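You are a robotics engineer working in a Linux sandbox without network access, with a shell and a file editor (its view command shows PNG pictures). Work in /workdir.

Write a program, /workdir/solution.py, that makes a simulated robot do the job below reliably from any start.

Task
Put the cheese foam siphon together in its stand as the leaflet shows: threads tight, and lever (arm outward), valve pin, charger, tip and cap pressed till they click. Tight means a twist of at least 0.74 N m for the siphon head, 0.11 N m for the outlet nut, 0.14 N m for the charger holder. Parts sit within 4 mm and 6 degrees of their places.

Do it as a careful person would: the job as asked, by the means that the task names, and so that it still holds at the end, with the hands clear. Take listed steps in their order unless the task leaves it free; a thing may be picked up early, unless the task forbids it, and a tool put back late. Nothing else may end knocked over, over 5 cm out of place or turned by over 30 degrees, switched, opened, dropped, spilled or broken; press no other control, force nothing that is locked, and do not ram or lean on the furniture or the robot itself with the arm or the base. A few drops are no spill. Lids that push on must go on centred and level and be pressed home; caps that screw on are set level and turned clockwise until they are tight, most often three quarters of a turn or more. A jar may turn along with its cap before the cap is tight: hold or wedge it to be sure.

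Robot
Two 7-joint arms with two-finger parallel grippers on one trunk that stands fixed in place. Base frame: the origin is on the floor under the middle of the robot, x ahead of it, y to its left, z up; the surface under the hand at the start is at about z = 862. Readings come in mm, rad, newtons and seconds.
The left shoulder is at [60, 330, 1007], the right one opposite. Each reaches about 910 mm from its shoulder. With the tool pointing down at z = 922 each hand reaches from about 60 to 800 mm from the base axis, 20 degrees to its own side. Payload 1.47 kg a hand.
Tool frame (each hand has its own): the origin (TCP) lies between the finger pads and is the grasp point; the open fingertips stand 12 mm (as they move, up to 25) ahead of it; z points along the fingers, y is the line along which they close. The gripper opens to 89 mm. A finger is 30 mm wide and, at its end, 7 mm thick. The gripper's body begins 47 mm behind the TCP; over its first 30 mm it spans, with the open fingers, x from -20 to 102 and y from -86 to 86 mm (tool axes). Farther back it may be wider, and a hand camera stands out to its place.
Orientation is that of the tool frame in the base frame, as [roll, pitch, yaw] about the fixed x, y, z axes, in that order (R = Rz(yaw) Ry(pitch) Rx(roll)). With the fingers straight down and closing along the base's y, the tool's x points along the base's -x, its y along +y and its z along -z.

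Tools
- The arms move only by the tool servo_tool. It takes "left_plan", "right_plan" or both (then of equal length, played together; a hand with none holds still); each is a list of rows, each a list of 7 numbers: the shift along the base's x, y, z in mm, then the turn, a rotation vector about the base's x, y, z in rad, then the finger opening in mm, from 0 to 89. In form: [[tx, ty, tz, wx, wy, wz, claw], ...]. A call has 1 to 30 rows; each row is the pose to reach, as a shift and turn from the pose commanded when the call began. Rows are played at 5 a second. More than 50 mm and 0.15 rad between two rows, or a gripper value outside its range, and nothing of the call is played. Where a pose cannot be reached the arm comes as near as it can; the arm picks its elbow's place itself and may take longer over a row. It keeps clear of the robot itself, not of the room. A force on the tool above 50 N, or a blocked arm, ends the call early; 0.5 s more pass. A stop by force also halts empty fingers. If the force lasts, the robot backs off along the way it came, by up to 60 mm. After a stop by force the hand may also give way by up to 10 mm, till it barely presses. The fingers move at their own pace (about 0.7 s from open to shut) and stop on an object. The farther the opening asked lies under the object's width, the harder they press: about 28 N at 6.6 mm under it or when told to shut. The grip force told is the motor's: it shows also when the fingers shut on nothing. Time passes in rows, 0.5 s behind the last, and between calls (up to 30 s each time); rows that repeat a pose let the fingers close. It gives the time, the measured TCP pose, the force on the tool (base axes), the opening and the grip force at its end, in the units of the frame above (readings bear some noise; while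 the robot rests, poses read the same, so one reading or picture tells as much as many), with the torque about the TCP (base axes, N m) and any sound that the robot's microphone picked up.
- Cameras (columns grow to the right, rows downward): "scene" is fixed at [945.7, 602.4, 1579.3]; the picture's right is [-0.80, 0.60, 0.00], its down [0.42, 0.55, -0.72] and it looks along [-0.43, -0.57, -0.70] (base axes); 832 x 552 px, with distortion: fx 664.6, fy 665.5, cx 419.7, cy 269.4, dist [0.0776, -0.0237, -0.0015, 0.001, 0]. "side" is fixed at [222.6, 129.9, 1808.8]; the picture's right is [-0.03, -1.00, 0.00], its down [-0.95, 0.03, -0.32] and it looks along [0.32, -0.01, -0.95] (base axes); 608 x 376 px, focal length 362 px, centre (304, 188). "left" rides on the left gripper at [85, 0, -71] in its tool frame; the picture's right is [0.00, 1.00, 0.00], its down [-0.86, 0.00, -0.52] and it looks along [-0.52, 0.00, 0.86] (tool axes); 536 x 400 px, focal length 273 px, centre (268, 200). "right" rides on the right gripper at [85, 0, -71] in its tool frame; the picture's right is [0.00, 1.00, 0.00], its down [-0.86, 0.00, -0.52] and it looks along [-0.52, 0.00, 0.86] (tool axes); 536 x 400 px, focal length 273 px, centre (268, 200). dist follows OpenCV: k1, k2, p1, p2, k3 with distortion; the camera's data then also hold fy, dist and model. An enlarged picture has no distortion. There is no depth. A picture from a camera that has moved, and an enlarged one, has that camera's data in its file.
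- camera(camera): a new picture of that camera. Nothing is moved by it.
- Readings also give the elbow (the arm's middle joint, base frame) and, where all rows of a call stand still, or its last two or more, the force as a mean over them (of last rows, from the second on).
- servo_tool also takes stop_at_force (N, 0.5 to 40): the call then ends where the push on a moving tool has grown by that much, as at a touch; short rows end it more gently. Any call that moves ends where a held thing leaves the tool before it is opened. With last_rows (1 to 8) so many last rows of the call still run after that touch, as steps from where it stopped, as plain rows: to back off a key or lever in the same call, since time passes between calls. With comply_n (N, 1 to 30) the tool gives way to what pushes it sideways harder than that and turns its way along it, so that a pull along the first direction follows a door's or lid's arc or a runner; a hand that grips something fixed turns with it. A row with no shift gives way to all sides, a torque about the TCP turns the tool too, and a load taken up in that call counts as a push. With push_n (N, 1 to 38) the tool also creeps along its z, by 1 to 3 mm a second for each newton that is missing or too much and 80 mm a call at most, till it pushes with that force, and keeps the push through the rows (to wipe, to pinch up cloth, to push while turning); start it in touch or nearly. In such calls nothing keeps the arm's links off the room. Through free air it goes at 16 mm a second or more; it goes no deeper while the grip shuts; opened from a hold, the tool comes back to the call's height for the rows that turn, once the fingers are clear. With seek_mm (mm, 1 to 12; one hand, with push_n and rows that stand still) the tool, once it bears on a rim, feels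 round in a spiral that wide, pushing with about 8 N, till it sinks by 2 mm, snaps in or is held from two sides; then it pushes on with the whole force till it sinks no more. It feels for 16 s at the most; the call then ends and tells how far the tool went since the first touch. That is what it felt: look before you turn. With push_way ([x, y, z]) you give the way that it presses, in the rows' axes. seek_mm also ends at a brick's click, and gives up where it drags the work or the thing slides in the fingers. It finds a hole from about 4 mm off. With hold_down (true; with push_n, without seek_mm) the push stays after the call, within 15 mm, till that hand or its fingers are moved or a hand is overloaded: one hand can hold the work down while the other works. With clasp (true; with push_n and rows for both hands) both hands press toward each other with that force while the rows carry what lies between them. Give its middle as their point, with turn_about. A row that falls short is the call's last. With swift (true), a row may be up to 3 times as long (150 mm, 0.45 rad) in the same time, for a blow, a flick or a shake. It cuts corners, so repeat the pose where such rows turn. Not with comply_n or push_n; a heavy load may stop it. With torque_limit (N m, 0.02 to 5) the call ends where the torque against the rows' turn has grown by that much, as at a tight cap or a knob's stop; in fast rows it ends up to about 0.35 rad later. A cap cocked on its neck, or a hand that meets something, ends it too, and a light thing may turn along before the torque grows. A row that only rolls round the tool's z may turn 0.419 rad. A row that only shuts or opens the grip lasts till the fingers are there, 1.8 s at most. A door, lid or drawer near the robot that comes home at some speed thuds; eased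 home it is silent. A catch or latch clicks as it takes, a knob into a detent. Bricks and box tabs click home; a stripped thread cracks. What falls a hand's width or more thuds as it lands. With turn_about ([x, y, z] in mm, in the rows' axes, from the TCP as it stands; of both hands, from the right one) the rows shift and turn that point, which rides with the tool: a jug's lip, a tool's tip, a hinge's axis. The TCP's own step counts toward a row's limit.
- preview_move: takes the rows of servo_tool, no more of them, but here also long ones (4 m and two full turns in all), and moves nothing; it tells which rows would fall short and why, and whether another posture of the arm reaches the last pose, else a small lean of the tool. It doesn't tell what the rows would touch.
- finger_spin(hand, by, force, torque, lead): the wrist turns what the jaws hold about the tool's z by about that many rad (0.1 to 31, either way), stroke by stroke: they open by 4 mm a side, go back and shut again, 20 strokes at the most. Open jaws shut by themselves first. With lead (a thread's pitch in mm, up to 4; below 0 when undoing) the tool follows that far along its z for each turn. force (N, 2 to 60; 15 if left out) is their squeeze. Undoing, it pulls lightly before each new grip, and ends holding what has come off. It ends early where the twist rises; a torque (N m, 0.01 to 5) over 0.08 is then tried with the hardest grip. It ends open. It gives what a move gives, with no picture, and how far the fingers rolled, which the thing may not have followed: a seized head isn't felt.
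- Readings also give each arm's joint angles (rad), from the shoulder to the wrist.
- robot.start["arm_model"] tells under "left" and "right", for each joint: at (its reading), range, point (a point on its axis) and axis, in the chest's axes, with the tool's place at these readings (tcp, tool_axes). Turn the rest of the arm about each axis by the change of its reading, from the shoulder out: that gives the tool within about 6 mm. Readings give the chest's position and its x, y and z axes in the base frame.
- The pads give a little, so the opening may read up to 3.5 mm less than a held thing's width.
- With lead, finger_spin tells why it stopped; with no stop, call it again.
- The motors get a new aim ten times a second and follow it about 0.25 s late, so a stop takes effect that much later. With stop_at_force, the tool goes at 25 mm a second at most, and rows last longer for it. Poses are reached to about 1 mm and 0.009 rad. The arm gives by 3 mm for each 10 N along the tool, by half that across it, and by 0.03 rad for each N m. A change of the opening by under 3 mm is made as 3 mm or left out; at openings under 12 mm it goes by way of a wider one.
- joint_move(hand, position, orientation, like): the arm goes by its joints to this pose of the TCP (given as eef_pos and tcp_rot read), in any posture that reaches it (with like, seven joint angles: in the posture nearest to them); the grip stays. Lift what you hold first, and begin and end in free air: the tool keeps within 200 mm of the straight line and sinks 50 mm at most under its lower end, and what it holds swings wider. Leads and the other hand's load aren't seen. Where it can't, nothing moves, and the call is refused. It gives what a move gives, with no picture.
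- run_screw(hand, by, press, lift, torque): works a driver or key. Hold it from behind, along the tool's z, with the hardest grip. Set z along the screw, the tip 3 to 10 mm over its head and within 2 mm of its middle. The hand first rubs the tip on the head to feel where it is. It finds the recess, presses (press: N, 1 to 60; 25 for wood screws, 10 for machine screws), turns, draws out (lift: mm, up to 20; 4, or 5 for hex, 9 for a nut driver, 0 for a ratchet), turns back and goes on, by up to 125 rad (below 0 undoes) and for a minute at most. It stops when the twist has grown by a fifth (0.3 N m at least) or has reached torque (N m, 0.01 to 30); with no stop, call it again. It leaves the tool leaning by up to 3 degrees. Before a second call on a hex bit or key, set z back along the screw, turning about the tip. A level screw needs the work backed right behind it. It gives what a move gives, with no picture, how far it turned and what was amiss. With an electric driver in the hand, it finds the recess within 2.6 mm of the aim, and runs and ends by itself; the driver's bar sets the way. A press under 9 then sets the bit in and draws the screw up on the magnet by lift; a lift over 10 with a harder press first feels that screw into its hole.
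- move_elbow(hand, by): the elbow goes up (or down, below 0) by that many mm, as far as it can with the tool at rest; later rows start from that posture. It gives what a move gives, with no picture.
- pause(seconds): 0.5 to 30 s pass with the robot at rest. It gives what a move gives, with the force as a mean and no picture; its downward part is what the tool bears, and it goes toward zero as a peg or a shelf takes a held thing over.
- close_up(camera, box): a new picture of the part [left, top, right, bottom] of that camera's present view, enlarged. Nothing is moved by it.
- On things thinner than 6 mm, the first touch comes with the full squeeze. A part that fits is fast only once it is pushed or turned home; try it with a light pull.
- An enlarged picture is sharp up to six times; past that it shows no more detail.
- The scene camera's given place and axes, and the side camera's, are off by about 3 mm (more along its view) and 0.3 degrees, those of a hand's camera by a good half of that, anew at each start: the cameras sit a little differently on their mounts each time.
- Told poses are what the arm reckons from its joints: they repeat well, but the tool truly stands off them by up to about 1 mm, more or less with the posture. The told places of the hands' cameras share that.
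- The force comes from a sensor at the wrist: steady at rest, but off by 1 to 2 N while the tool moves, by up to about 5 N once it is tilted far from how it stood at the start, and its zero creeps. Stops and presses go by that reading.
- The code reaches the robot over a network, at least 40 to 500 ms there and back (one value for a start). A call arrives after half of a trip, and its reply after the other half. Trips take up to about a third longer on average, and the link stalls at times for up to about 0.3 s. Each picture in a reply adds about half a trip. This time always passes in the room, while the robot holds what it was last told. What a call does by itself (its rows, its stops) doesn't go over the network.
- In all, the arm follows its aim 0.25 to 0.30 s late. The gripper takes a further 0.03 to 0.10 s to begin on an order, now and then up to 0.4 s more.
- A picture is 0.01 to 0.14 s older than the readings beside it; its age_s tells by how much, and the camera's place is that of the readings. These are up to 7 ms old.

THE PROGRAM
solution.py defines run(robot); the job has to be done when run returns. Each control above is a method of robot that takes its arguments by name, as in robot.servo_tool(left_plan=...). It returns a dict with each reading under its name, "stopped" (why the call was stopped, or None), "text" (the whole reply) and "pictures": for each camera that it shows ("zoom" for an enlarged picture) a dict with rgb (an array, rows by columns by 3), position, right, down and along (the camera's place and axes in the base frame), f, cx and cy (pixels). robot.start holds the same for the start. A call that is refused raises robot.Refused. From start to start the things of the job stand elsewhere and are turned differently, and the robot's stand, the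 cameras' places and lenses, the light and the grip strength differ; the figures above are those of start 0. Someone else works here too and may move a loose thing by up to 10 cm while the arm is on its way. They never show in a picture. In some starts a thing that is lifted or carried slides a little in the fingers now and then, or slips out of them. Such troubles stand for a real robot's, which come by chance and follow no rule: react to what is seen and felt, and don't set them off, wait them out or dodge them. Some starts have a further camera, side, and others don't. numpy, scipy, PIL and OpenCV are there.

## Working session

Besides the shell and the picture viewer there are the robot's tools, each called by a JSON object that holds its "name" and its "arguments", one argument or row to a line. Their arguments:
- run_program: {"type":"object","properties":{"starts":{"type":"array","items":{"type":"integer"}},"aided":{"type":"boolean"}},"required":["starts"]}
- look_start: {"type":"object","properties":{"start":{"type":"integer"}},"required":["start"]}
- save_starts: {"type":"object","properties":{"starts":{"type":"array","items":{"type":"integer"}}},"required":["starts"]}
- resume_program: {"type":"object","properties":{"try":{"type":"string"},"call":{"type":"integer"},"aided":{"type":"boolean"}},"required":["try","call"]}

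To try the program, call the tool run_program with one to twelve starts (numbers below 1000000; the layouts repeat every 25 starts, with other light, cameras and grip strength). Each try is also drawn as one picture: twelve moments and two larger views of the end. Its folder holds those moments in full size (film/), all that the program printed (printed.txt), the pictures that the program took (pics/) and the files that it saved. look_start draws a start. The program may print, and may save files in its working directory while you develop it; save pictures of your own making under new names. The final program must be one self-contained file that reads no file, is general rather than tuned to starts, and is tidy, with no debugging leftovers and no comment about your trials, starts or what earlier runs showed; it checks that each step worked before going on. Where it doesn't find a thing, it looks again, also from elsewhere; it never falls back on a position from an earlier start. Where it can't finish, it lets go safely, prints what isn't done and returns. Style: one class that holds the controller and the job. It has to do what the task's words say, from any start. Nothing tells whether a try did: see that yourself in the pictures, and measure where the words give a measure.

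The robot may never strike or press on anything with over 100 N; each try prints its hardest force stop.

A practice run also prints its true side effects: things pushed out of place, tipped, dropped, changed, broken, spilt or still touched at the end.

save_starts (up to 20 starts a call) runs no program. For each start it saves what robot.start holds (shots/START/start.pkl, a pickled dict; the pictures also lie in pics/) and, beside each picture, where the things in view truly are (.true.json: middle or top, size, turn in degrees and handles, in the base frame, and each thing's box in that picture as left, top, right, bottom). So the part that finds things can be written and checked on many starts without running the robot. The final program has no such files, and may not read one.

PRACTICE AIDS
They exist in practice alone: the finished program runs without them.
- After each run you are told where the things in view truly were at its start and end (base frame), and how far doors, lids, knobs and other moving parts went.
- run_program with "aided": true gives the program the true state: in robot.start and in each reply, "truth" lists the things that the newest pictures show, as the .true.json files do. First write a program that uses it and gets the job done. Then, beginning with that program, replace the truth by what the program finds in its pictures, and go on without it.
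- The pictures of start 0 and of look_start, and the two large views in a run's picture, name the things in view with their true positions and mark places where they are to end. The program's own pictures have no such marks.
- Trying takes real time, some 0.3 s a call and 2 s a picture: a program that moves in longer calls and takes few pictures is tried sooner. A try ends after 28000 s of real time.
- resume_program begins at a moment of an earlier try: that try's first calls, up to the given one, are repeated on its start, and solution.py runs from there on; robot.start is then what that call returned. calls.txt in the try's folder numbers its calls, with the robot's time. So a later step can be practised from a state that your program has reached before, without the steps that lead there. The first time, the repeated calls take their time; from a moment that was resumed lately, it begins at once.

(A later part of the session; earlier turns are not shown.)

View /workdir/tmp/m.jpg

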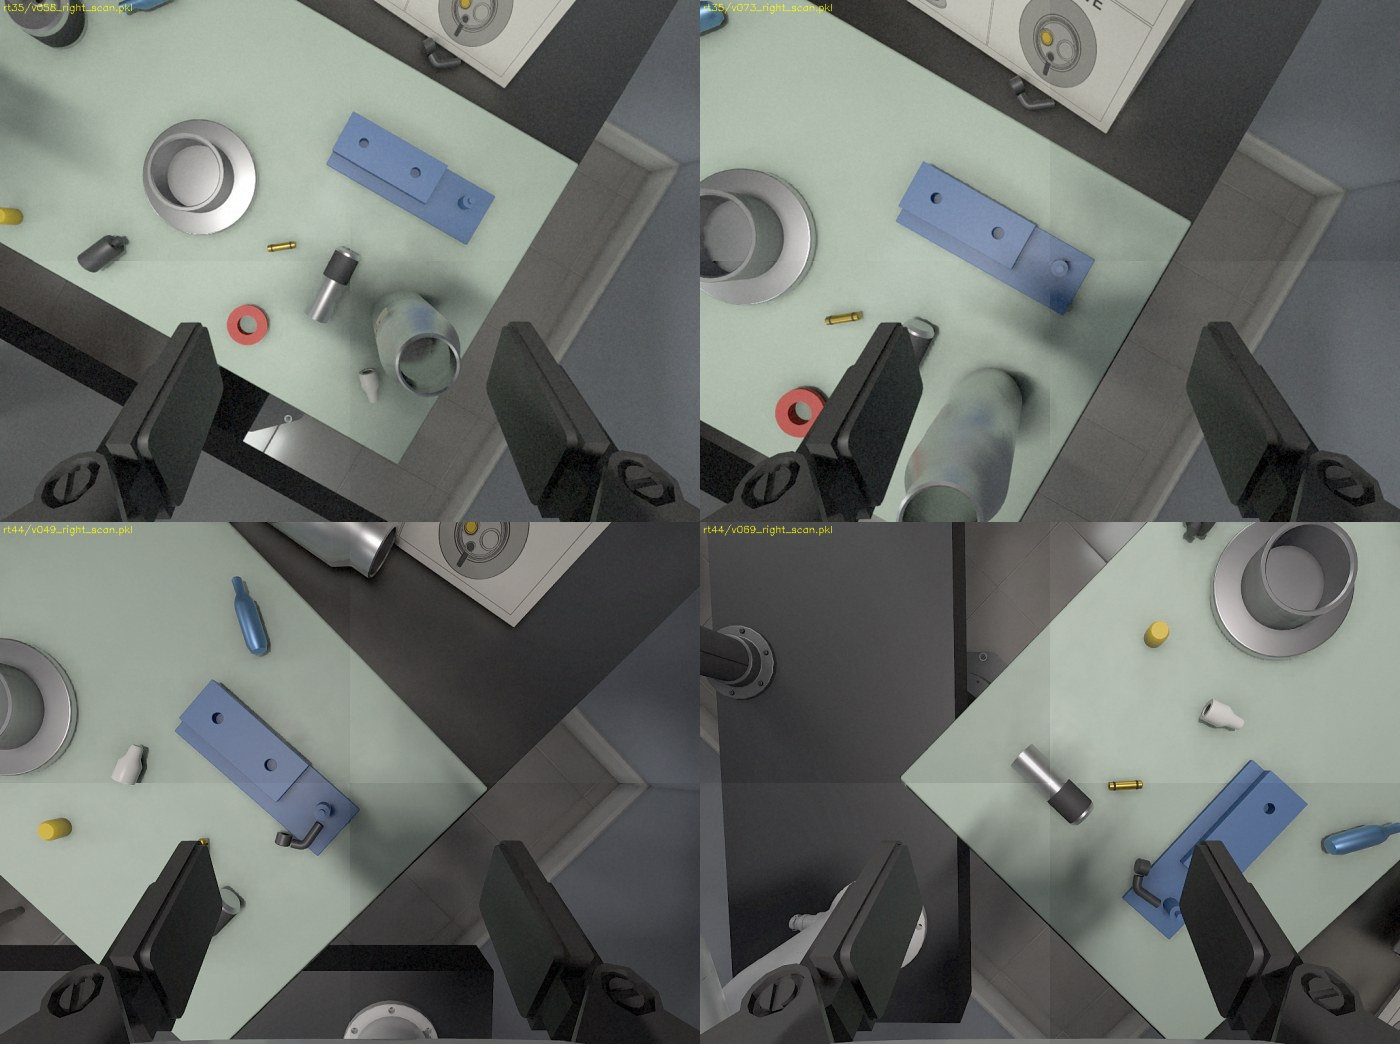

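{"name": "run_program", "arguments": {
  "starts": [30,33,35,39,40,42,43,44],
  "aided": true
}}

```text
start 30: the program ran to its end; ended at 1076 s after 621 calls; force stops 0; side effects: none; picture: runs/022_start30/film.png
truly, at the start (base frame, mm): siphon stand middle [513.0, 6.0, 881.0], turned -142.0 degrees; siphon bottle middle [616.0, -84.0, 934.0], turned 100.0 degrees; neck sieve middle [394.0, 79.0, 871.0], turned -178.0 degrees; head gasket middle [734.0, 32.0, 867.0], turned 93.0 degrees; siphon head middle [792.0, 165.0, 884.0], turned -62.0 degrees; siphon lever middle [508.0, -236.0, 868.0], turned -56.0 degrees; brass valve pin middle [647.0, 32.0, 866.0], turned -172.0 degrees; outlet nut middle [685.0, 249.0, 873.0], turned 4.0 degrees; gas charger middle [318.0, -43.0, 871.0], turned 21.0 degrees; charger holder middle [394.0, -117.0, 875.0], turned -171.0 degrees; foam tip middle [558.0, 158.0, 871.0], turned 21.0 degrees; tip cap middle [614.0, 170.0, 871.0], turned -71.0 degrees; small drying block middle [453.0, -228.0, 878.0], turned -130.0 degrees
truly, at the end (base frame, mm): siphon stand middle [477.0, -31.0, 881.0], turned -141.0 degrees; siphon bottle middle [478.0, -31.0, 942.0], turned 74.0 degrees; neck sieve middle [477.0, -31.0, 1010.0], turned 145.0 degrees; head gasket middle [478.0, -30.0, 1018.0], turned 18.0 degrees; siphon head middle [478.0, -31.0, 1025.0], turned 40.0 degrees; siphon lever middle [498.0, -58.0, 1031.0], turned 42.0 degrees; brass valve pin middle [465.0, -41.0, 1051.0], turned 119.0 degrees; outlet nut middle [465.0, -41.0, 1057.0], turned -49.0 degrees; gas charger middle [489.0, -21.0, 1067.0], turned 54.0 degrees; charger holder middle [489.0, -21.0, 1074.0], turned -120.0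 degrees; foam tip middle [465.0, -41.0, 1088.0], turned -113.0 degrees; tip cap middle [465.0, -41.0, 1104.0], turned -135.0 degrees; small drying block middle [452.0, -228.0, 878.0], turned -130.0 degrees
] yaw -135.0 tilt 0 [1095.0, 1113.0]
real 2058 s, in calls 1759 s, cpu 140 s, pictures 114, 372 MB

start 33: the program ran to its end; ended at 1247 s after 669 calls; force stops 0; side effects: none; picture: runs/022_start33/film.png
truly, at the start (base frame, mm): siphon stand middle [697.0, -13.0, 881.0], turned 58.0 degrees; siphon bottle middle [534.0, 283.0, 934.0], turned 171.0 degrees; neck sieve middle [489.0, -201.0, 871.0], turned 80.0 degrees; head gasket middle [583.0, 196.0, 867.0], turned -114.0 degrees; siphon head middle [669.0, 219.0, 884.0], turned -179.0 degrees; siphon lever middle [655.0, 108.0, 868.0], turned -51.0 degrees; brass valve pin middle [570.0, -208.0, 866.0], turned -33.0 degrees; outlet nut middle [504.0, -266.0, 873.0], turned 84.0 degrees; gas charger middle [685.0, 116.0, 871.0], turned 71.0 degrees; charger holder middle [641.0, -171.0, 875.0], turned -98.0 degrees; foam tip middle [551.0, -75.0, 871.0], turned -157.0 degrees; tip cap middle [533.0, 15.0, 871.0], turned 135.0 degrees; small drying block middle [723.0, -200.0, 878.0], turned -90.0 degrees
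truly, at the end (base frame, mm): siphon stand middle [510.0, 75.0, 881.0], turned 58.0 degrees; siphon bottle middle [510.0, 74.0, 942.0], turned 159.0 degrees; neck sieve middle [510.0, 75.0, 1010.0], turned 106.0 degrees; head gasket middle [510.0, 75.0, 1018.0], turned -114.0 degrees; siphon head middle [510.0, 74.0, 1025.0], turned -3.0 degrees; siphon lever middle [506.0, 41.0, 1031.0], turned -1.0 degrees; brass valve pin middle [493.0, 75.0, 1050.0], turned -63.0 degrees; outlet nut middle [493.0, 75.0, 1057.0], turned -153.0 degrees; gas charger middle [525.0, 73.0, 1067.0], turned 55.0 degrees; charger holder middle [525.0, 73.0, 1074.0], turned -57.0 degrees; foam tip middle [493.0, 75.0, 1088.0], turned 175.0 degrees; tip cap middle [493.0, 75.0, 1104.0], turned 172.0 degrees
0] yaw 172.0 tilt 0 [1095.0, 1113.0]
real 2181 s, in calls 1866 s, cpu 147 s, pictures 115, 389 MB

start 35: the program ran to its end; ended at 972 s after 588 calls; force stops 0; side effects: none; picture: runs/022_start35/film.png
truly, at the start (base frame, mm): siphon stand middle [517.0, 92.0, 881.0], turned -167.0 degrees; siphon bottle middle [485.0, 235.0, 934.0], turned -145.0 degrees; neck sieve middle [493.0, 366.0, 871.0], turned 92.0 degrees; head gasket middle [406.0, -26.0, 867.0], turned 19.0 degrees; siphon head middle [587.0, 298.0, 884.0], turned 101.0 degrees; siphon lever middle [627.0, 72.0, 868.0], turned 152.0 degrees; brass valve pin middle [496.0, -17.0, 866.0], turned -142.0 degrees; outlet nut middle [401.0, 141.0, 873.0], turned 65.0 degrees; gas charger middle [652.0, 220.0, 871.0], turned 141.0 degrees; charger holder middle [489.0, -83.0, 875.0], turned 3.0 degrees; foam tip middle [414.0, -172.0, 871.0], turned -139.0 degrees; tip cap middle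 [382.0, 250.0, 871.0], turned 14.0 degrees; small drying block middle [623.0, -100.0, 878.0], turned -90.0 degrees
truly, at the end (base frame, mm): siphon stand middle [517.0, 92.0, 881.0], turned -167.0 degrees; siphon bottle middle [516.0, 91.0, 942.0], turned -149.0 degrees; neck sieve middle [517.0, 91.0, 1010.0], turned 59.0 degrees; head gasket middle [518.0, 91.0, 1018.0], turned 24.0 degrees; siphon head middle [516.0, 91.0, 1025.0], turned -113.0 degrees; siphon lever middle [487.0, 107.0, 1031.0], turned -113.0 degrees; brass valve pin middle [523.0, 107.0, 1050.0], turned -110.0 degrees; outlet nut middle [523.0, 107.0, 1057.0], turned -30.0 degrees; gas charger middle [511.0, 77.0, 1068.0], turned 68.0 degrees; charger holder middle [510.0, 77.0, 1074.0], turned -120.0 degrees; foam tip middle [523.0, 107.0, 1088.0], turned 81.0 degrees; tip cap middle [523.0, 107.0, 1106.0], turned 99.0 degrees
.0] yaw 99.0 tilt 0 [1097.0, 1115.0]
real 1780 s, in calls 1524 s, cpu 116 s, pictures 111, 364 MB

start 39: the program ran to its end; ended at 1280 s after 630 calls; force stops 0; side effects: none; picture: runs/022_start39/film.png
truly, at the start (base frame, mm): siphon stand middle [575.0, 4.0, 881.0], turned 158.0 degrees; siphon bottle middle [708.0, 97.0, 934.0], turned 14.0 degrees; neck sieve middle [475.0, 110.0, 871.0], turned 63.0 degrees; head gasket middle [685.0, 216.0, 867.0], turned 151.0 degrees; siphon head middle [789.0, 159.0, 884.0], turned 62.0 degrees; siphon lever middle [455.0, -190.0, 870.0], turned 143.0 degrees; brass valve pin middle [540.0, 201.0, 866.0], turned 4.0 degrees; outlet nut middle [378.0, -38.0, 873.0], turned -112.0 degrees; gas charger middle [466.0, -103.0, 871.0], turned 166.0 degrees; charger holder middle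 [483.0, -300.0, 875.0], turned 36.0 degrees; foam tip middle [385.0, 60.0, 871.0], turned 162.0 degrees; tip cap middle [610.0, -114.0, 871.0], turned -54.0 degrees; small drying block middle [484.0, -208.0, 878.0], turned -134.0 degrees
truly, at the end (base frame, mm): siphon stand middle [483.0, -21.0, 881.0], turned 159.0 degrees; siphon bottle middle [483.0, -20.0, 942.0], turned 56.0 degrees; neck sieve middle [483.0, -20.0, 1010.0], turned 44.0 degrees; head gasket middle [483.0, -21.0, 1018.0], turned 122.0 degrees; siphon head middle [483.0, -20.0, 1025.0], turned -157.0 degrees; siphon lever middle [473.0, 12.0, 1031.0], turned -157.0 degrees; brass valve pin middle [499.0, -13.0, 1050.0], turned 57.0 degrees; outlet nut middle [499.0, -13.0, 1057.0], turned -137.0 degrees; gas charger middle [469.0, -26.0, 1067.0], turned -129.0 degrees; charger holder middle [469.0, -26.0, 1074.0], turned -129.0 degrees; foam tip middle [499.0, -13.0, 1088.0], turned 38.0 degrees; tip cap middle [499.0, -13.0, 1104.0], turned 160.0 degrees; small drying block middle [484.0, -209.0, 878.0], turned -134.0 degrees
0] yaw 160.0 tilt 0 [1095.0, 1113.0]
real 2579 s, in calls 2096 s, cpu 256 s, pictures 121, 540 MB

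start 40: the program ran to its end; ended at 1206 s after 655 calls; force stops 0; side effects: none; picture: runs/022_start40/film.png
truly, at the start (base frame, mm): siphon stand middle [694.0, 209.0, 881.0], turned 2.0 degrees; siphon bottle middle [813.0, 92.0, 934.0], turned -77.0 degrees; neck sieve middle [539.0, -39.0, 871.0], turned 59.0 degrees; head gasket middle [551.0, 84.0, 867.0], turned -136.0 degrees; siphon head middle [632.0, 17.0, 884.0], turned -77.0 degrees; siphon lever middle [282.0, -63.0, 874.0], turned -70.0 degrees; brass valve pin middle [376.0, -21.0, 866.0], turned 86.0 degrees; outlet nut middle [509.0, 33.0, 873.0], turned 155.0 degrees; gas charger middle [332.0, -71.0, 871.0], turned -99.0 degrees; charger holder middle [466.0, -72.0, 875.0], turned -46.0 degrees; foam tip middle [387.0, -121.0, 871.0], turned 127.0 degrees; tip cap middle [755.0, -7.0, 871.0], turned -167.0 degrees; small drying block middle [476.0, -193.0, 878.0], turned -135.0 degrees
truly, at the end (base frame, mm): siphon stand middle [508.0, 74.0, 881.0], turned 2.0 degrees; siphon bottle middle [507.0, 74.0, 942.0], turned -119.0 degrees; neck sieve middle [508.0, 73.0, 1010.0], turned 77.0 degrees; head gasket middle [508.0, 73.0, 1018.0], turned -127.0 degrees; siphon head middle [507.0, 74.0, 1025.0], turned 105.0 degrees; siphon lever middle [540.0, 79.0, 1031.0], turned 103.0 degrees; brass valve pin middle [511.0, 57.0, 1050.0], turned -106.0 degrees; outlet nut middle [511.0, 57.0, 1057.0], turned 171.0 degrees; gas charger middle [503.0, 88.0, 1067.0], turned -137.0 degrees; charger holder middle [503.0, 88.0, 1074.0], turned 113.0 degrees; foam tip middle [511.0, 57.0, 1088.0], turned -75.0 degrees; tip cap middle [511.0, 57.0, 1104.0], turned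 178.0 degrees; small drying block middle [476.0, -193.0, 878.0], turned -135.0 degrees
0] yaw 178.0 tilt 0 [1095.0, 1113.0]
real 2521 s, in calls 1998 s, cpu 280 s, pictures 121, 548 MB

start 42: the program ran to its end; ended at 1209 s after 714 calls; force stops 0; side effects: none; picture: runs/022_start42/film.png
truly, at the start (base frame, mm): siphon stand middle [671.0, 95.0, 881.0], turned -130.0 degrees; siphon bottle middle [833.0, 157.0, 934.0], turned 92.0 degrees; neck sieve middle [460.0, 56.0, 871.0], turned 106.0 degrees; head gasket middle [655.0, 296.0, 867.0], turned 99.0 degrees; siphon head middle [770.0, 263.0, 884.0], turned -43.0 degrees; siphon lever middle [816.0, 58.0, 868.0], turned -50.0 degrees; brass valve pin middle [314.0, -59.0, 866.0], turned -18.0 degrees; outlet nut middle [595.0, 220.0, 873.0], turned -60.0 degrees; gas charger middle [501.0, -223.0, 876.0], turned -21.0 degrees; charger holder middle [427.0, -80.0, 875.0], turned -34.0 degrees; foam tip middle [569.0, 58.0, 871.0], turned 55.0 degrees; tip cap middle [634.0, -8.0, 871.0], turned -83.0 degrees; small drying block middle [554.0, -161.0, 878.0], turned -127.0 degrees
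truly, at the end (base frame, mm): siphon stand middle [445.0, -74.0, 881.0], turned -130.0 degrees; siphon bottle middle [446.0, -75.0, 942.0], turned -13.0 degrees; neck sieve middle [446.0, -75.0, 1010.0], turned 90.0 degrees; head gasket middle [447.0, -75.0, 1018.0], turned 58.0 degrees; siphon head middle [446.0, -75.0, 1025.0], turned 85.0 degrees; siphon lever middle [479.0, -81.0, 1031.0], turned 85.0 degrees; brass valve pin middle [444.0, -92.0, 1051.0], turned -109.0 degrees; outlet nut middle [444.0, -92.0, 1057.0], turned -44.0 degrees; gas charger middle [447.0, -59.0, 1069.0], turned 64.0 degrees; charger holder middle [447.0, -60.0, 1074.0], turned 75.0 degrees; foam tip middle [444.0, -91.0, 1088.0], turned -80.0 degrees; tip cap middle [444.0, -91.0, 1104.0], turned 16.0 degrees
.0] yaw 16.0 tilt 0 [1095.0, 1113.0]
real 2137 s, in calls 1810 s, cpu 162 s, pictures 127, 371 MB

start 43: the program ran to its end; ended at 1240 s after 697 calls; force stops 0; side effects: none; picture: runs/022_start43/film.png
truly, at the start (base frame, mm): siphon stand middle [537.0, -18.0, 881.0], turned -94.0 degrees; siphon bottle middle [430.0, 227.0, 934.0], turned -11.0 degrees; neck sieve middle [553.0, 118.0, 871.0], turned -81.0 degrees; head gasket middle [474.0, 117.0, 867.0], turned -37.0 degrees; siphon head middle [616.0, 224.0, 884.0], turned -59.0 degrees; siphon lever middle [748.0, 6.0, 856.0], turned -37.0 degrees; brass valve pin middle [520.0, -112.0, 866.0], turned 47.0 degrees; outlet nut middle [448.0, -250.0, 873.0], turned -148.0 degrees; gas charger middle [451.0, -116.0, 871.0], turned -175.0 degrees; charger holder middle [663.0, 12.0, 875.0], turned -20.0 degrees; foam tip middle [686.0, -292.0, 871.0], turned 155.0 degrees;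 tip cap middle [435.0, -39.0, 871.0], turned 145.0 degrees; small drying block middle [623.0, -200.0, 878.0], turned -90.0 degrees
truly, at the end (base frame, mm): siphon stand middle [465.0, -1.0, 881.0], turned -93.0 degrees; siphon bottle middle [466.0, -2.0, 942.0], turned -26.0 degrees; neck sieve middle [467.0, -2.0, 1010.0], turned -113.0 degrees; head gasket middle [466.0, -3.0, 1018.0], turned -72.0 degrees; siphon head middle [466.0, -2.0, 1025.0], turned 68.0 degrees; siphon lever middle [496.0, -18.0, 1031.0], turned 68.0 degrees; brass valve pin middle [460.0, -18.0, 1050.0], turned -120.0 degrees; outlet nut middle [460.0, -18.0, 1057.0], turned -166.0 degrees; gas charger middle [472.0, 12.0, 1067.0], turned 74.0 degrees; charger holder middle [472.0, 12.0, 1074.0], turned 80.0 degrees; foam tip middle [460.0, -18.0, 1088.0], turned -98.0 degrees; tip cap middle [460.0, -18.0, 1104.0], turned 168.0 degrees
0] yaw 168.0 tilt 0 [1095.0, 1113.0]
real 2707 s, in calls 1901 s, cpu 562 s, pictures 153, 612 MB

start 44: the program ran to its end; ended at 1252 s after 753 calls; force stops 0; side effects: none; picture: runs/022_start44/film.png
truly, at the start (base frame, mm): siphon stand middle [513.0, -29.0, 881.0], turned -137.0 degrees; siphon bottle middle [615.0, -105.0, 934.0], turned -2.0 degrees; neck sieve middle [602.0, 93.0, 871.0], turned 43.0 degrees; head gasket middle [523.0, 146.0, 867.0], turned -81.0 degrees; siphon head middle [671.0, 46.0, 884.0], turned 9.0 degrees; siphon lever middle [370.0, -230.0, 870.0], turned 45.0 degrees; brass valve pin middle [350.0, -143.0, 866.0], turned 93.0 degrees; outlet nut middle [414.0, 87.0, 873.0], turned -37.0 degrees; gas charger middle [559.0, -188.0, 871.0], turned 17.0 degrees; charger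 holder middle [285.0, -142.0, 875.0], turned -44.0 degrees; foam tip middle [433.0, -83.0, 871.0], turned -25.0 degrees; tip cap middle [374.0, -12.0, 871.0], turned 37.0 degrees; small drying block middle [427.0, -202.0, 878.0], turned -132.0 degrees
truly, at the end (base frame, mm): siphon stand middle [480.0, 29.0, 881.0], turned -138.0 degrees; siphon bottle middle [482.0, 29.0, 942.0], turned -79.0 degrees; neck sieve middle [483.0, 29.0, 1010.0], turned -32.0 degrees; head gasket middle [483.0, 28.0, 1018.0], turned -159.0 degrees; siphon head middle [482.0, 29.0, 1025.0], turned 98.0 degrees; siphon lever middle [515.0, 30.0, 1031.0], turned 99.0 degrees; brass valve pin middle [484.0, 12.0, 1050.0], turned -149.0 degrees; outlet nut middle [484.0, 12.0, 1057.0], turned -44.0 degrees; gas charger middle [480.0, 43.0, 1067.0], turned -82.0 degrees; charger holder middle [480.0, 44.0, 1074.0], turned -65.0 degrees; foam tip middle [484.0, 12.0, 1088.0], turned -80.0 degrees; tip cap middle [484.0, 12.0, 1104.0], turned 136.0 degrees; small drying block middle [432.0, -200.0, 878.0], turned -127.0 degrees
0] yaw 136.0 tilt 0 [1095.0, 1113.0]
real 2322 s, in calls 1960 s, cpu 179 s, pictures 128, 365 MB
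```

```bash
cd /workdir; cp -r src tmp/src_022; for n in 30 33 35 39 40 42 43 44; do echo "## $n"; W=150 dev/brief 022_start$n | grep -v "^ seen" | sed -E 's/ call [0-9]+ real [0-9]+//g; s/ t[0-9]+ / /; s/ M [^ ]+//; s/ r0.00 c0//; s/ -> [^ ]+//; s/\([0-9]+s\)//; s/=====/=/g' | cut -c1-190; done
```

```text
## 30
= bottle = sieve = gasket = head = lever  > plan_pick lever (5.52, 'left', 1891, 16)
 > sits lever False FAILED
 > sits lever False FAILED
#315 press<fasten r 0,0,0 push=26 F -3.4,-4.1,26.5 w0 g22  heard: snap
= pin #333 REFUSED joint_move left [ 454.17 -20.71 1187.76] it found no way there; nothing moved
#346 set_in<install l 0,0,-8.7 stop=25 F 1.2,0.6,6.2 w8 g28  heard: snap
= nut = charger #437 REFUSED joint_move left [ 502.5 -3.68 1135.31] it found no way there; nothing moved
#449 set_in<install l 0,0,-6.5 stop=25 F 2.7,1.9,12.1 w17.9 g28  heard: snap
= holder = tip #562 set_in<install r 0,0,-8.4 stop=25 F -3.8,0.9,10.4 w18.9 g28  heard: snap
= cap #607 press<fasten r 0,0,0 push=26 F -3.7,-3.5,26 w0 g22  heard: snap
The siphon is put together.
real 2058 s, in calls 1759 s, cpu 140 s, pictures 114, 372 MB
## 33
 > plan_pick lever (5.43, 'left', 2781, 16)
 > plan_pick charger (4.96, 'right', 5616, 16)
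~~~~~ cap
= bottle  measure bottle [33, 34, 35] score 0.51 part moved [-1.01 -4.38 -1.6 ] [ 0. 0.01 -0.01] siphon moved [ 0.74 -0.22 -0.13] [0.] offset [ 1.93 4. -41.15]
= sieve = gasket = head = lever  > plan_pick lever (11.4, 'left', 6012, 6)
~~~~~ lever
 > plan_pick lever (5.24, 'left', 2781, 16)
#285 REFUSED joint_move left [ 481.54 27.37 1127.78] it found no way there; nothing moved
 > sits lever False FAILED
#317 press<fasten l 0,0,0 push=26 F -3.2,0.8,26.2 w0 g22  heard: snap
= pin #359 press<fasten l 0,0,0 push=14 F -2.6,1.1,12.8 w0 g22  heard: snap
= nut  MOVED nut [504.0, -266.0, 873.0] [588.0, -274.0, 873.0] tilt 90 call 372
 > pick nut False FAILED
 > pick nut False FAILED
= charger #489 set_in<install l 0,0,-8.8 stop=25 F 0.4,1.3,6.5 w18 g28  heard: snap
= holder = tip #598 set_in<install l 0,0,-8.2 stop=25 F -2.9,1.1,11.9 w18.8 g28  heard: snap
= cap  > pick cap False FAILED
#658 press<fasten l 0,0,0 push=26 F -2.7,0.5,25.5 w0 g21  heard: snap
The siphon is put together.
real 2181 s, in calls 1866 s, cpu 147 s, pictures 115, 389 MB
## 35
 > plan_pick lever (4.42, 'right', 1890, 16)
= bottle = sieve  MOVED holder [489.0, -83.0, 875.0] [477.0, -93.0, 875.0] tilt 90 call 97
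 MOVED holder [477.0, -93.0, 875.0] [438.0, -106.0, 875.0] tilt 90 call 98
= gasket = head = lever  measure lever [57, 58, 59] score 0.52 part moved [-1.52 -1.48 2.89] [-0.01 -0.01 0.02] siphon moved [-0.01 -0.03 -0.52] [-0.] offset [ 3.03 1.02 -22.
 > sits lever False FAILED
#261 press<fasten l 0,0,0 push=26 F -5.4,3.5,24.6 w0 g22  heard: snap
= pin  > plan_pick pin (inf, None, None, None)
~~~~~ pin
#307 set_in<install r 0,0,-7.6 stop=25 F -0.8,-1.4,5 w8.1 g28  heard: snap
= nut = charger #416 set_in<install l 0,0,-6.3 stop=25 F 0.3,1.8,12.8 w18 g28  heard: snap
= holder  > pick holder False FAILED
= tip #525 REFUSED joint_move left [ 529.09 123.11 1226.81] it found no way there; nothing moved
#542 let_go<set_in l -0.1,-0.3,5.2 F -0.3,0.4,-2 w18.8 g28  heard: snap
 measure tip [104, 105] score 0.64 part moved [-0.24 -0.11 2.85] [ 0. -0. 0.] siphon moved [ 0. -0.16 1.52] [0.] offset [ 0.13 0.02 -1.33] [-0. 0. 0.]
= cap #575 set_in<install l 0,0,-7.4 stop=25 F -1.1,0.6,14.2 w17.7 g28 
#577 let_go<set_in l 0,0,0 r0.00 c29 F -0.2,0.5,0.8 w28.7 g0  heard: snap
 measure cap [110, 111] score 0.54 part moved [-0.49 0.6 2.73] [ 0. -0.01 0. ] siphon moved [-0.19 0.26 0.31] [0.] offset [ 0.24 -0.37 -2.42] [-0. 0.0
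The siphon is put together.
real 1780 s, in calls 1524 s, cpu 116 s, pictures 111, 364 MB
## 39
 > plan_pick lever (5.11, 'right', 2824, 16)
= bottle = sieve = gasket = head = lever  > plan_pick lever (4.68, 'right', 6010, 16)
 > sits lever False FAILED
#287 press<fasten l 0,0,0 push=26 F -4.4,5.1,24.7 w0 g22  heard: snap
= pin #319 set_in<install l 0,0,-9.2 stop=25 F -0.6,1.7,7.7 w8 g28  heard: snap
= nut  measure nut [86, 87, 88] score 0.53 part moved [ 1.01 -2.53 0.62] [ 0. 0.01 -0. ] siphon moved [ 0.47 -0.36 0.53] [0.] offset [ -0.55 2.9 -42.16] [-0
= charger #440 press<fasten r 0,0,0 push=14 F -0.1,0,11.3 w0 g22  heard: snap
= holder = tip  > lower tip False FAILED
#577 set_in<install l 0,0,-7.9 stop=25 F -1.1,0.9,6 w18.9 g28  heard: snap
= cap #620 press<fasten r 0,0,0 push=26 F -0.7,-2.4,25.5 w0 g22  heard: snap
The siphon is put together.
real 2579 s, in calls 2096 s, cpu 256 s, pictures 121, 540 MB
## 40
~~~~~ gasket
 > plan_pick lever (7.23, 'right', 3232, 16)
 > plan_pick lever (7.23, 'right', 3232, 16)
~~~~~ nut
= bottle = sieve = gasket = head = lever  > plan_pick lever (5.47, 'right', 6339, 16)
 MOVED charger [332.0, -71.0, 871.0] [331.0, -79.0, 871.0] tilt 90 call 303
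 > sits lever False FAILED
#336 press<fasten l 0,0,0 push=26 F -0.8,1.5,26.1 w0 g22  heard: snap
= pin #379 press<fasten l 0,0,0 push=14 F -0.2,1.1,9.8 w0 g22  heard: snap
= nut = charger #492 press<fasten l 0,0,0 push=14 F 0.4,-0.3,8.6 w0 g23  heard: snap
= holder  measure holder [103, 104, 105] score 0.67 part moved [ 2.78 -1.18 -1.03] [-0. 0. 0.] siphon moved [-0.4 0.16 -0.19] [-0.] offset [ -3.02 0.68 -75.31]
= tip #598 set_in<install r 0,0,-8.1 stop=25 F -2.6,-1.6,12 w18.7 g28  heard: snap
= cap  measure cap [116, 117, 118] score 0.59 part moved [2.63 0.1 0.94] [ 0. -0. 0.] siphon moved [ 1. -0.61 0.31] [-0.] offset [ -0.73 -0.82 -22.62] [-0.0
#644 press<fasten l 0,0,0 push=26 F -2.3,0.8,26.1 w0 g22  heard: snap
The siphon is put together.
real 2521 s, in calls 1998 s, cpu 280 s, pictures 121, 548 MB
## 42
 > plan_pick lever (10.7, 'right', 1396, 16)
 > plan_pick lever (7.66, 'right', 5328, 16)
~~~~~ lever
 > plan_pick lever (7.66, 'right', 5328, 16)
 > plan_pick charger (4.86, 'right', 1052, 16)
~~~~~ holder
~~~~~ tip
~~~~~ cap
= bottle #157 REFUSED joint_move left [ 519.86 154.17 1182. ] it found no way there; nothing moved
#157 REFUSED joint_move left [ 635.17 90.08 1062.12] it found no way there; nothing moved
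#157 REFUSED joint_move left [ 519.86 154.17 1182. ] it found no way there; nothing moved
#157 REFUSED joint_move left [ 610.04 74.78 1097.15] it found no way there; nothing moved
#157 REFUSED joint_move left [ 509.21 144.97 1182. ] it found no way there; nothing moved
#157 REFUSED joint_move left [ 566.65 136.22 1105.04] it found no way there; nothing moved
= sieve = gasket = head = lever  > sits lever False FAILED
#381 press<fasten r 0,0,0 push=26 F -2.3,-1.6,25 w0 g22  heard: snap
= pin #413 set_in<install r 0,0,-8.9 stop=25 F -2.2,-0.1,8.3 w8 g28  heard: snap
= nut = charger  > plan_pick charger (inf, None, None, None)
~~~~~ charger
#535 set_in<install l 0,0,-7.7 stop=25 F -0.2,1.1,7.5 w17.6 g28  heard: snap
= holder = tip #650 set_in<install r 0,0,-9.5 stop=25 F -1.3,-1.7,5.8 w18.9 g28  heard: snap
= cap #697 press<fasten r 0,0,0 push=26 F -4.4,-2.9,25.8 w0 g22  heard: snap
The siphon is put together.
real 2137 s, in calls 1810 s, cpu 162 s, pictures 127, 371 MB
## 43
 > examine lever None FAILED
 > plan_pick lever (9.97, 'right', 1396, 7)
 > plan_pick lever (9.45, 'right', 1396, 7)
~~~~~ cap
= bottle = sieve = gasket = head = lever  > plan_pick lever (inf, None, None, None)
~~~~~ lever
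 > plan_pick lever (9.44, 'left', 3261, 16)
 > pick lever False FAILED
 > plan_pick lever (12.2, 'right', 1432, 6)
#343 REFUSED joint_move right [ 495.44 -44.33 1162.99] it found no way there; nothing moved
#374 press<fasten l 0,0,0 push=38 F -0.9,1,37.2 w0 g22  heard: snap
= pin #416 press<fasten l 0,0,0 push=14 F -1.6,1.1,12.7 w0 g22  heard: snap
= nut = charger #532 set_in<install l 0,0,-7.7 stop=25 F -0.7,1,6.7 w17.7 g28  heard: snap
= holder  measure holder [139, 140] score 0.59 part moved [ 2.89 -1.15 0.84] [ 0. -0. -0.02] siphon moved [ 3.07 -1.03 0.55] [-0.] offset [ 0.01 -0.06 -0.25] [
= tip #640 set_in<install r 0,0,-8.1 stop=25 F -1.3,-0.2,9.3 w18.9 g28  heard: snap
= cap #686 press<fasten r 0,0,0 push=26 F -2.5,-1.3,26.5 w0 g22  heard: snap
The siphon is put together.
real 2707 s, in calls 1901 s, cpu 562 s, pictures 153, 612 MB
## 44
 > plan_pick lever (6.81, 'right', 3240, 16)
 > plan_pick lever (6.81, 'right', 3240, 16)
= bottle  measure bottle [32, 33, 34] score 0.34 part moved [ 1.83 -3.75 -0.49] [-0.01 0. 0. ] siphon moved [-0.72 0.95 -0.02] [0.] offset [ -3.04 4.82 -60.13]
 > line_up bottle False FAILED
 > lower bottle False FAILED
 measure bottle [38, 39, 40] score 0.42 part moved [ 0.41 0.31 -4.32] [0. 0. 0.01] siphon moved [-0.23 0.15 -0.07] [-0.] offset [ -0.78 -0.82 -37.87] 
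 > lower bottle False FAILED
 > set_in bottle False FAILED
 measure bottle [42, 43, 44] score 0.48 part moved [ 0.72 -1.32 -7.38] [-0.01 -0. -0.02] siphon moved [-0.07 -0.01 0.25] [0.] offset [ -0.12 2.97 -34.
= sieve = gasket = head  > pick head False FAILED
 > examine head None FAILED
= lever  > plan_pick lever (inf, None, None, None)
~~~~~ lever
 > plan_pick lever (6.50, 'right', 3240, 16)
 MOVED lever [370.0, -230.0, 870.0] [351.0, -247.0, 868.0] tilt 88 call 356
 > pick lever False FAILED
 > plan_pick lever (6.97, 'right', 1551, 16)
 > pick lever False FAILED
 > plan_pick lever (4.80, 'right', 6336, 7)
#443 press<fasten l 0,0,0 push=26 F -2.3,1.2,26.3 w0 g22  heard: snap
= pin  > plan_pick pin (8.09, 'right', 2034, 6)
~~~~~ pin
#486 set_in<install r 0,0,-8 stop=25 F -2.9,-1.3,6.5 w8 g28  heard: snap
= nut = charger #594 set_in<install r 0,0,-6 stop=25 F -3,-1.9,9 w17.6 g28  heard: snap
= holder  measure holder [110, 111, 112] score 0.63 part moved [ 1.03 -0.13 -2.54] [ 0.09 0.02 -0. ] siphon moved [ 0.44 -0.02 0.1 ] [0.01] offset [ 0.28 -3.35
= tip #698 set_in<install r 0,0,-8.4 stop=25 F -2,-1.1,7 w18.8 g28  heard: snap
= cap #743 press<fasten l 0,0,0 push=26 F -2.1,1.1,25.7 w0 g22  heard: snap
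The siphon is put together.
real 2322 s, in calls 1960 s, cpu 179 s, pictures 128, 365 MB
```

View /workdir/runs/022_start43/film.png

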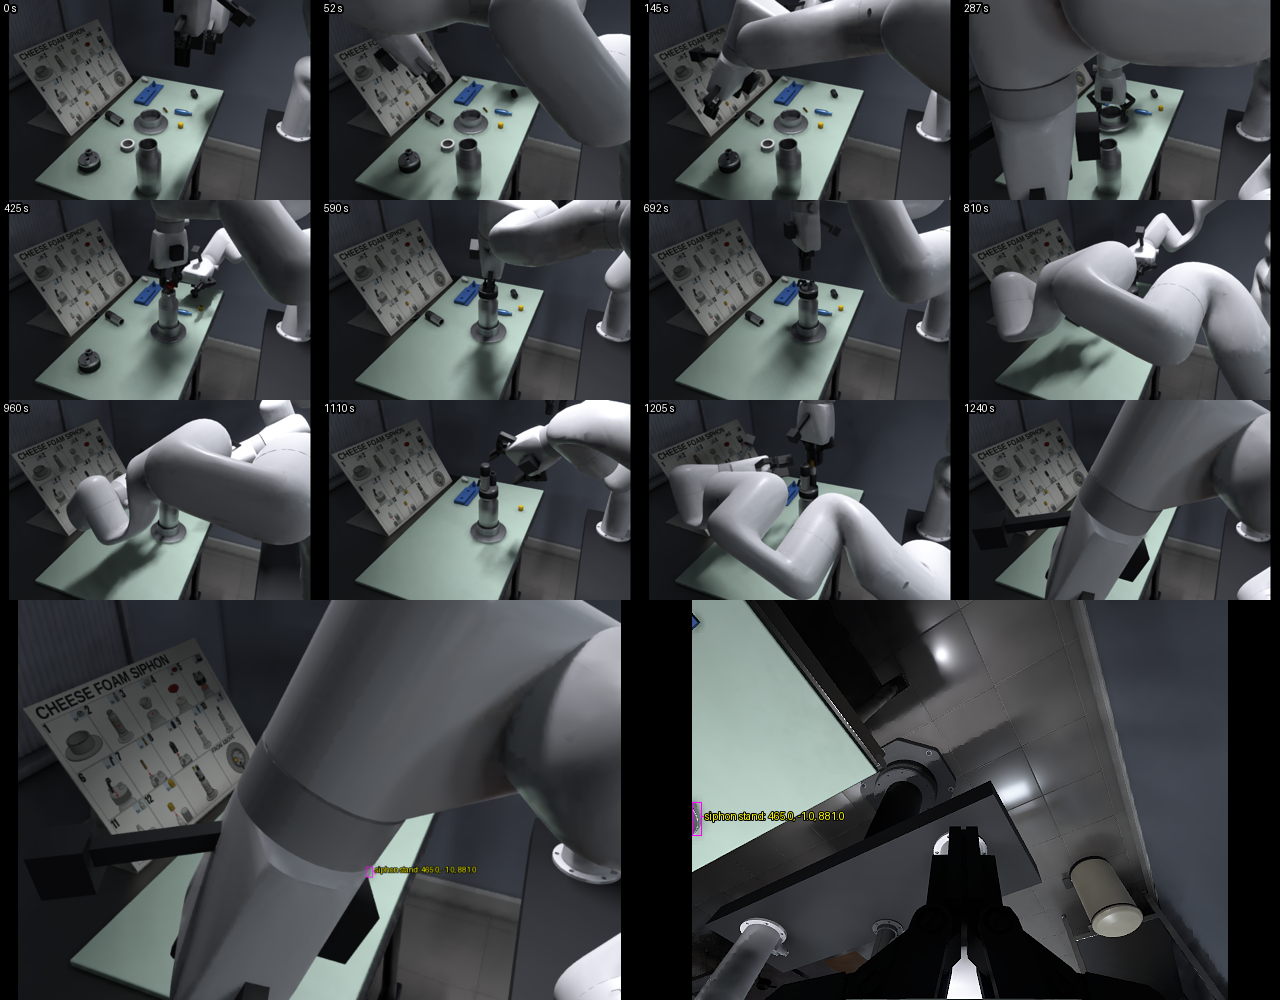

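```bash
cd /workdir && dev/span 022_start35 536 545 200; dev/span 022_start35 570 588 200; echo; dev/span 022_start35 92 100 150
```

```text
#537 steer<line_up l 1.6,0.6,-7.5 r0.03 c0 stop=5 -> 525.8,124.7,1096.2 F -0.5,0.7,0.4 w18.8 g28 (6s)
 > line_up tip True
#538 steer<lower l 0.2,0.2,0.1 r0.01 c0 stop=5 -> 525.9,124.7,1096.3 F -0.1,0.8,0.6 w18.8 g28 (2s)
#539 lower<set_in l 0,0,-10.7 r0.00 c0 stop=7 -> 526.1,124.9,1090.4 F -0.7,0.7,-1.9 w18.8 g28 (7s) touch
 > lower tip True
 truth tip [523.0, 107.0, 1093.0] yaw 81.0 tilt 0 [1076.0, 1109.0]
#541 set_in<install l 0,0,-8.8 r0.00 c0 stop=25 -> 526,124.6,1086.8 F -0.6,1.6,6.7 w18.8 g28 (7s)
#542 let_go<set_in l -0.1,-0.3,5.2 r0.00 c0 -> 526,124.6,1086.9 F -0.3,0.4,-2 w18.8 g28 (4s) heard: snap
#543 let_go<set_in l 0,0,0 r0.00 c30 -> 525.9,124.8,1088.2 F 0,0.7,0.5 w29.6 g0 (2s)
#544 let_go<set_in l 6.7,43.4,-9.8 r0.00 c30 -> 532.6,168.2,1078.5 F -0.6,0.3,0.5 w29.6 g0 (1s)
 > set_in tip True
#571 steer<line_up l 2,-0.8,-10.8 r0.00 c0 stop=5 -> 525.9,112.5,1135.3 F -0.3,0.7,1 w17.7 g27 (3s)
 > line_up cap True
#572 steer<lower l -0.4,-0.1,0 r0.00 c0 stop=5 -> 524.8,112.1,1135.5 F -0.3,0.5,0.8 w17.7 g28 (1s)
#573 lower<set_in l 0,0,-13.4 r0.00 c0 stop=7 -> 524.8,112.2,1125.5 F -0.6,0.8,6.4 w17.7 g28 (6s)
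 > lower cap True
 truth cap [523.0, 107.0, 1107.0] yaw 99.0 tilt 1 [1098.0, 1116.0]
#575 set_in<install l 0,0,-7.4 r0.00 c0 stop=25 -> 525.4,112.3,1124 F -1.1,0.6,14.2 w17.7 g28 (7s)
#576 let_go<set_in l 0.1,0.5,9.8 r0.00 c0 -> 525,112.7,1124.4 F -0.3,0.7,1.5 w17.7 g28 (4s)
#577 let_go<set_in l 0,0,0 r0.00 c29 -> 525,112.7,1124.3 F -0.2,0.5,0.8 w28.7 g0 (2s) heard: snap
#578 let_go<set_in l 0.1,0.1,45 r0.00 c29 -> 524.9,112.8,1169.1 F 0,0.5,0.7 w28.7 g0 (1s)
 > set_in cap True
 measure cap [110, 111] score 0.54 part moved [-0.49 0.6 2.73] [ 0. -0.01 0. ] siphon moved [-0.19 0.26 0.31] [0.] offset [ 0.24 -0.37 -2.42] [-0. 0.01 0. ] err [-1. -0.7 0.6] tilt 0/0 err [-0.7 -1. 0.7] tilt 0/0 [0.53 0.55] [0.67 0.77]
 > sits cap True
 truth cap [523.0, 107.0, 1106.0] yaw 99.0 tilt 0 [1097.0, 1115.0]
 > install cap True
 truth stand [517.0, 92.0, 881.0] yaw -167.0 tilt 0 [862.0, 900.0]
 truth bottle [516.0, 91.0, 942.0] yaw -149.0 tilt 0 [870.0, 1015.0]
 truth sieve [517.0, 91.0, 1010.0] yaw 59.0 tilt 0 [1001.0, 1019.0]
 truth gasket [518.0, 91.0, 1018.0] yaw 24.0 tilt 0 [1013.0, 1023.0]
 truth head [516.0, 91.0, 1025.0] yaw -113.0 tilt 0 [1003.0, 1047.0]
 truth lever [487.0, 107.0, 1031.0] yaw -113.0 tilt 0 [1016.0, 1046.0]
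 truth pin [523.0, 107.0, 1050.0] yaw -110.0 tilt 0 [1035.0, 1065.0]
 truth nut [523.0, 107.0, 1057.0] yaw -30.0 tilt 0 [1035.0, 1079.0]
 truth charger [511.0, 77.0, 1068.0] yaw 68.0 tilt 0 [1035.0, 1100.0]
 truth holder [510.0, 77.0, 1074.0] yaw -120.0 tilt 0 [1035.0, 1112.0]
 truth tip [523.0, 107.0, 1088.0] yaw 81.0 tilt 0 [1071.0, 1104.0]
 truth cap [523.0, 107.0, 1106.0] yaw 99.0 tilt 0 [1097.0, 1115.0]

 measure sieve [37, 38, 39] score 0.52 part moved [-0.09 -1.06 0.6 ] [-0.01 -0. 0. ] siphon moved [ 1.25 -1.63 0.88] [-0.] offset [ 0.5 -1.4 -25.27] [ 0.01 0.01 -0. ] err [-1. -1. 0.8] tilt 1/0 err [-1.4 -1.5 1. ] tilt 0/0 [0.62 0.31 0.43] [0.56 0.51 0.53]
```

```bash
cd /workdir && dev/span 022_start44 64 150 150 | grep -v "lower<set_in l [-0-9.]*,[-0-9.]*,0 \|0,0,4 " | head -70
```

```text
#64 pick<fetch l 0,0,0 r0.00 c78 -> 445.8,27.8,1073.3 F 0,-0.1,0.1 w77.6 g0 (2s)
#65 pick<fetch l jm [ 608. -51. 1049.]
#66 pick<fetch l jm [608. -51. 979.]
 seen bottle v31 worth 0.69 score 0.38 shown 0.90 [ 616. -102.9 933.7] err [ 1. 2.1 -0.4] tilt 0/0
#68 pick<fetch l 2.3,-22.7,-14.9 r0.01 c78 stop=6 -> 610.7,-74.5,964.8 F -0.8,0.5,1.3 w77.6 g0 (2s)
#69 pick<fetch l 3.4,-18.3,-12.1 r0.00 c78 stop=6 -> 613.6,-92.5,952.3 F -0.3,0.6,1.4 w77.6 g0 (2s)
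#70 pick<fetch l 1,-2.9,-1.1 r0.00 c78 stop=6 -> 614.3,-95.4,950.7 F -0.3,0.4,1 w77.6 g0 (1s)
#71 pick<fetch l 0,0,0 r0.00 c0 -> 614.8,-95.5,950.8 F -0.2,0.4,1 w60.3 g28 (2s)
#72 pick<fetch l -3.6,19.3,56.7 r0.00 c0 -> 610.7,-75.4,1006.7 F -0.4,0.1,-1.6 w60.3 g28 (3s)
 > pick bottle True
 > fetch bottle left
#73 line_up<set_in l jm [ 481. 35. 1029.]
#74 steer<line_up l -0.1,-0.6,-28.1 r0.00 c0 stop=5 -> 481.4,35.2,1019.3 F -0.7,0.6,-1.4 w60.3 g28 (2s) touch
 measure bottle [32, 33, 34] score 0.34 part moved [ 1.83 -3.75 -0.49] [-0.01 0. 0. ] siphon moved [-0.72 0.95 -0.02] [0.] offset [ -3.04 4.82 -60.13] [ 0.01 -0. 0. ] err [ 1.5 1.7 30.6] tilt 0/0 err [ 1.3 0.9 -0. ] tilt 0/0 [0.04 0.32 0.37] [0.41 0.23 0.3 ]
#83 steer<line_up l -3.2,4.1,-27.1 r0.01 c0 stop=5 -> 480.5,35.1,1017.9 F -0.4,0,-1.7 w60.3 g28 (2s) touch
 > line_up bottle False FAILED
#84 set_in<install l 0,0,10 r0.00 c0 -> 480.4,34.8,1028.4 F -0.2,0.2,-1.7 w60.3 g28 (1s)
#85 steer<line_up l -2,4.8,-27.1 r0.01 c0 stop=5 -> 480.1,37,1014.8 F -0.1,0,-1.2 w60.3 g27 (2s) touch
 measure bottle [35, 36, 37] score 0.35 part moved [ 0.26 -0.68 -0.09] [ 0.03 0.01 -0.02] siphon moved [ 0.21 0.04 -0.01] [-0.] offset [ -1.17 0.71 -55.61] [-0.03 -0.01 0. ] err [ 1.2 0.1 30. ] tilt 2/2 err [ 1.5 1. -0. ] tilt 0/0 [0.17 0.32 0.39] [0.4 0.32 0.26]
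#95 steer<line_up l -1.8,3.4,-22.9 r0.03 c0 stop=5 -> 477.6,41,992.1 F 0,0.2,-1.8 w60.3 g28 (3s)
 > line_up bottle True
#96 steer<lower l 0.7,-0.1,0 r0.00 c0 stop=5 -> 478.6,40.7,991.5 F -0.5,0.3,-1.7 w60.3 g28 (1s)
#97 lower<set_in l 0,0,-32.5 r0.00 c0 stop=4 -> 478.8,40.4,989.3 F -0.1,0.1,-1.1 w60.3 g28 (2s) touch
#99 steer<lower l 0.8,-0.3,0.1 r0.01 c0 stop=5 -> 479.6,40.5,993.5 F -0.4,0.2,-2 w60.3 g28 (1s)
#100 lower<set_in l 0,0,-34.4 r0.00 c0 stop=4 -> 479.7,40.1,989.1 F -0.5,0.4,-0.9 w60.3 g27 (3s) touch
#102 steer<lower l -2.5,1.2,0 r0.00 c0 stop=5 -> 476.8,41.2,992.9 F 0.2,0,-1.9 w60.3 g28 (2s)
#103 lower<set_in l 0,0,-33.9 r0.00 c0 stop=4 -> 477.3,41.9,989 F -0.2,0,-1.3 w60.3 g28 (3s) touch
#105 steer<lower l 1,-2.1,0 r0.00 c0 stop=5 -> 478.1,40.2,993 F -0.5,0.1,-1.8 w60.3 g28 (2s)
#106 lower<set_in l 0,0,-34 r0.00 c0 stop=4 -> 478.3,39.7,989.2 F -0.2,0.3,-1.4 w60.3 g28 (3s) touch
#108 steer<lower l 0.4,2.5,0 r0.00 c0 stop=5 -> 478.2,41.3,993.1 F -0.5,-0.9,-1.7 w60.3 g28 (2s)
#109 lower<set_in l 0,0,-34 r0.00 c0 stop=4 -> 478.5,41.6,989.1 F -0.1,-0.3,-1 w60.3 g28 (3s) touch
#111 steer<lower l -1.4,-1.5,0 r0.00 c0 stop=5 -> 477.2,40.5,992.8 F 0,0.3,-2.1 w60.3 g28 (2s)
#112 lower<set_in l 0,0,-33.7 r0.00 c0 stop=4 -> 476.9,40.2,989.1 F -0.4,0.5,-1 w60.3 g28 (3s) touch
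 > lower bottle False FAILED
 truth bottle [479.0, 28.0, 946.0] yaw -4.0 tilt 0 [874.0, 1019.0]
#115 set_in<install l 0,0,10 r0.00 c0 -> 476.9,40.5,1002.8 F 0,-0.2,-1.7 w60.3 g28 (1s)
#116 steer<line_up l 1.4,0.4,-1.7 r0.00 c0 stop=5 -> 478.6,41.3,1001.2 F 0.1,0.3,-1.2 w60.3 g28 (1s)
 measure bottle [38, 39, 40] score 0.42 part moved [ 0.41 0.31 -4.32] [0. 0. 0.01] siphon moved [-0.23 0.15 -0.07] [-0.] offset [ -0.78 -0.82 -37.87] [-0. -0. 0.] err [ 1.2 0.7 25.3] tilt 0/0 err [ 1.3 1.1 -0.1] tilt 0/0 [0.45 0.39 0.48] [0.33 0.43 0.42]
#124 steer<line_up l -0.9,-0.5,-4.9 r0.00 c0 stop=5 -> 477.5,40,996.7 F -0.3,0.8,-1.8 w60.3 g28 (2s)
 > line_up bottle True
#125 steer<lower l 0.1,0.7,0 r0.00 c0 stop=5 -> 477.9,41.1,996 F -0.3,0.2,-1.5 w60.3 g28 (2s)
#126 lower<set_in l 0,0,-32.7 r0.00 c0 stop=4 -> 478.1,41.4,989.1 F -0.3,0.4,-0.9 w60.3 g28 (3s) touch
#128 steer<lower l 0.7,-0.1,0 r0.00 c0 stop=5 -> 478.1,40.5,993.3 F 0.2,0.3,-1.6 w60.3 g28 (1s)
#129 lower<set_in l 0,0,-29.9 r0.00 c0 stop=4 -> 478.8,41.2,989.1 F 0.2,0.1,-0.9 w60.3 g28 (3s) touch
#131 steer<lower l -2.2,0.5,-0.1 r0.01 c0 stop=5 -> 476.7,41.4,992.5 F -0.4,0,-1.8 w60.3 g28 (2s)
#132 lower<set_in l 0,0,-29.3 r0.00 c0 stop=4 -> 476.1,41,989.1 F 0.3,0,-1.4 w60.3 g28 (3s) touch
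#134 steer<lower l 1.7,-2.3,0.1 r0.01 c0 stop=5 -> 477.4,39.3,992.4 F 0,0.7,-2 w60.3 g28 (2s)
#135 lower<set_in l 0,0,-29.1 r0.00 c0 stop=4 -> 477.5,39.2,989.3 F -0.3,0.4,-0.8 w60.3 g28 (3s) touch
#137 steer<lower l 0.3,3,0 r0.00 c0 stop=5 -> 478.2,41.5,992.9 F -0.2,0.3,-1.6 w60.3 g29 (2s)
#138 lower<set_in l 0,0,-29.6 r0.00 c0 stop=4 -> 478.6,41.6,989.1 F -0.3,-0.1,-1 w60.3 g27 (3s) touch
#140 steer<lower l -1.2,-2.3,0 r0.00 c0 stop=5 -> 476.4,39.7,993 F -0.1,0.7,-1.8 w60.3 g28 (2s)
#141 lower<set_in l 0,0,-29.7 r0.00 c0 stop=4 -> 476.7,39.6,989.1 F -0.1,0.2,-0.7 w60.3 g28 (3s) touch
 > lower bottle False FAILED
 truth bottle [479.0, 27.0, 947.0] yaw -3.0 tilt 0 [874.0, 1019.0]
#144 set_in<install l 0,0,10 r0.00 c0 -> 476.4,39.6,1003 F 0.1,0.4,-2.1 w60.3 g28 (1s)
#145 set_in<install l 0,0,30 r0.00 c0 -> 476.3,39.5,1032.6 F -0.3,0,-1.6 w60.3 g28 (1s)
#147 put_down<set_in l jm [ 465. 109. 1072.]
#148 put_down<set_in l jm [ 316. -39. 1005.]
#149 put_down<set_in l -0.5,0,-41 r0.00 c0 stop=4 -> 317.1,-38.7,981 F -0.5,0.6,-1.2 w60.3 g28 (3s) touch
...
```

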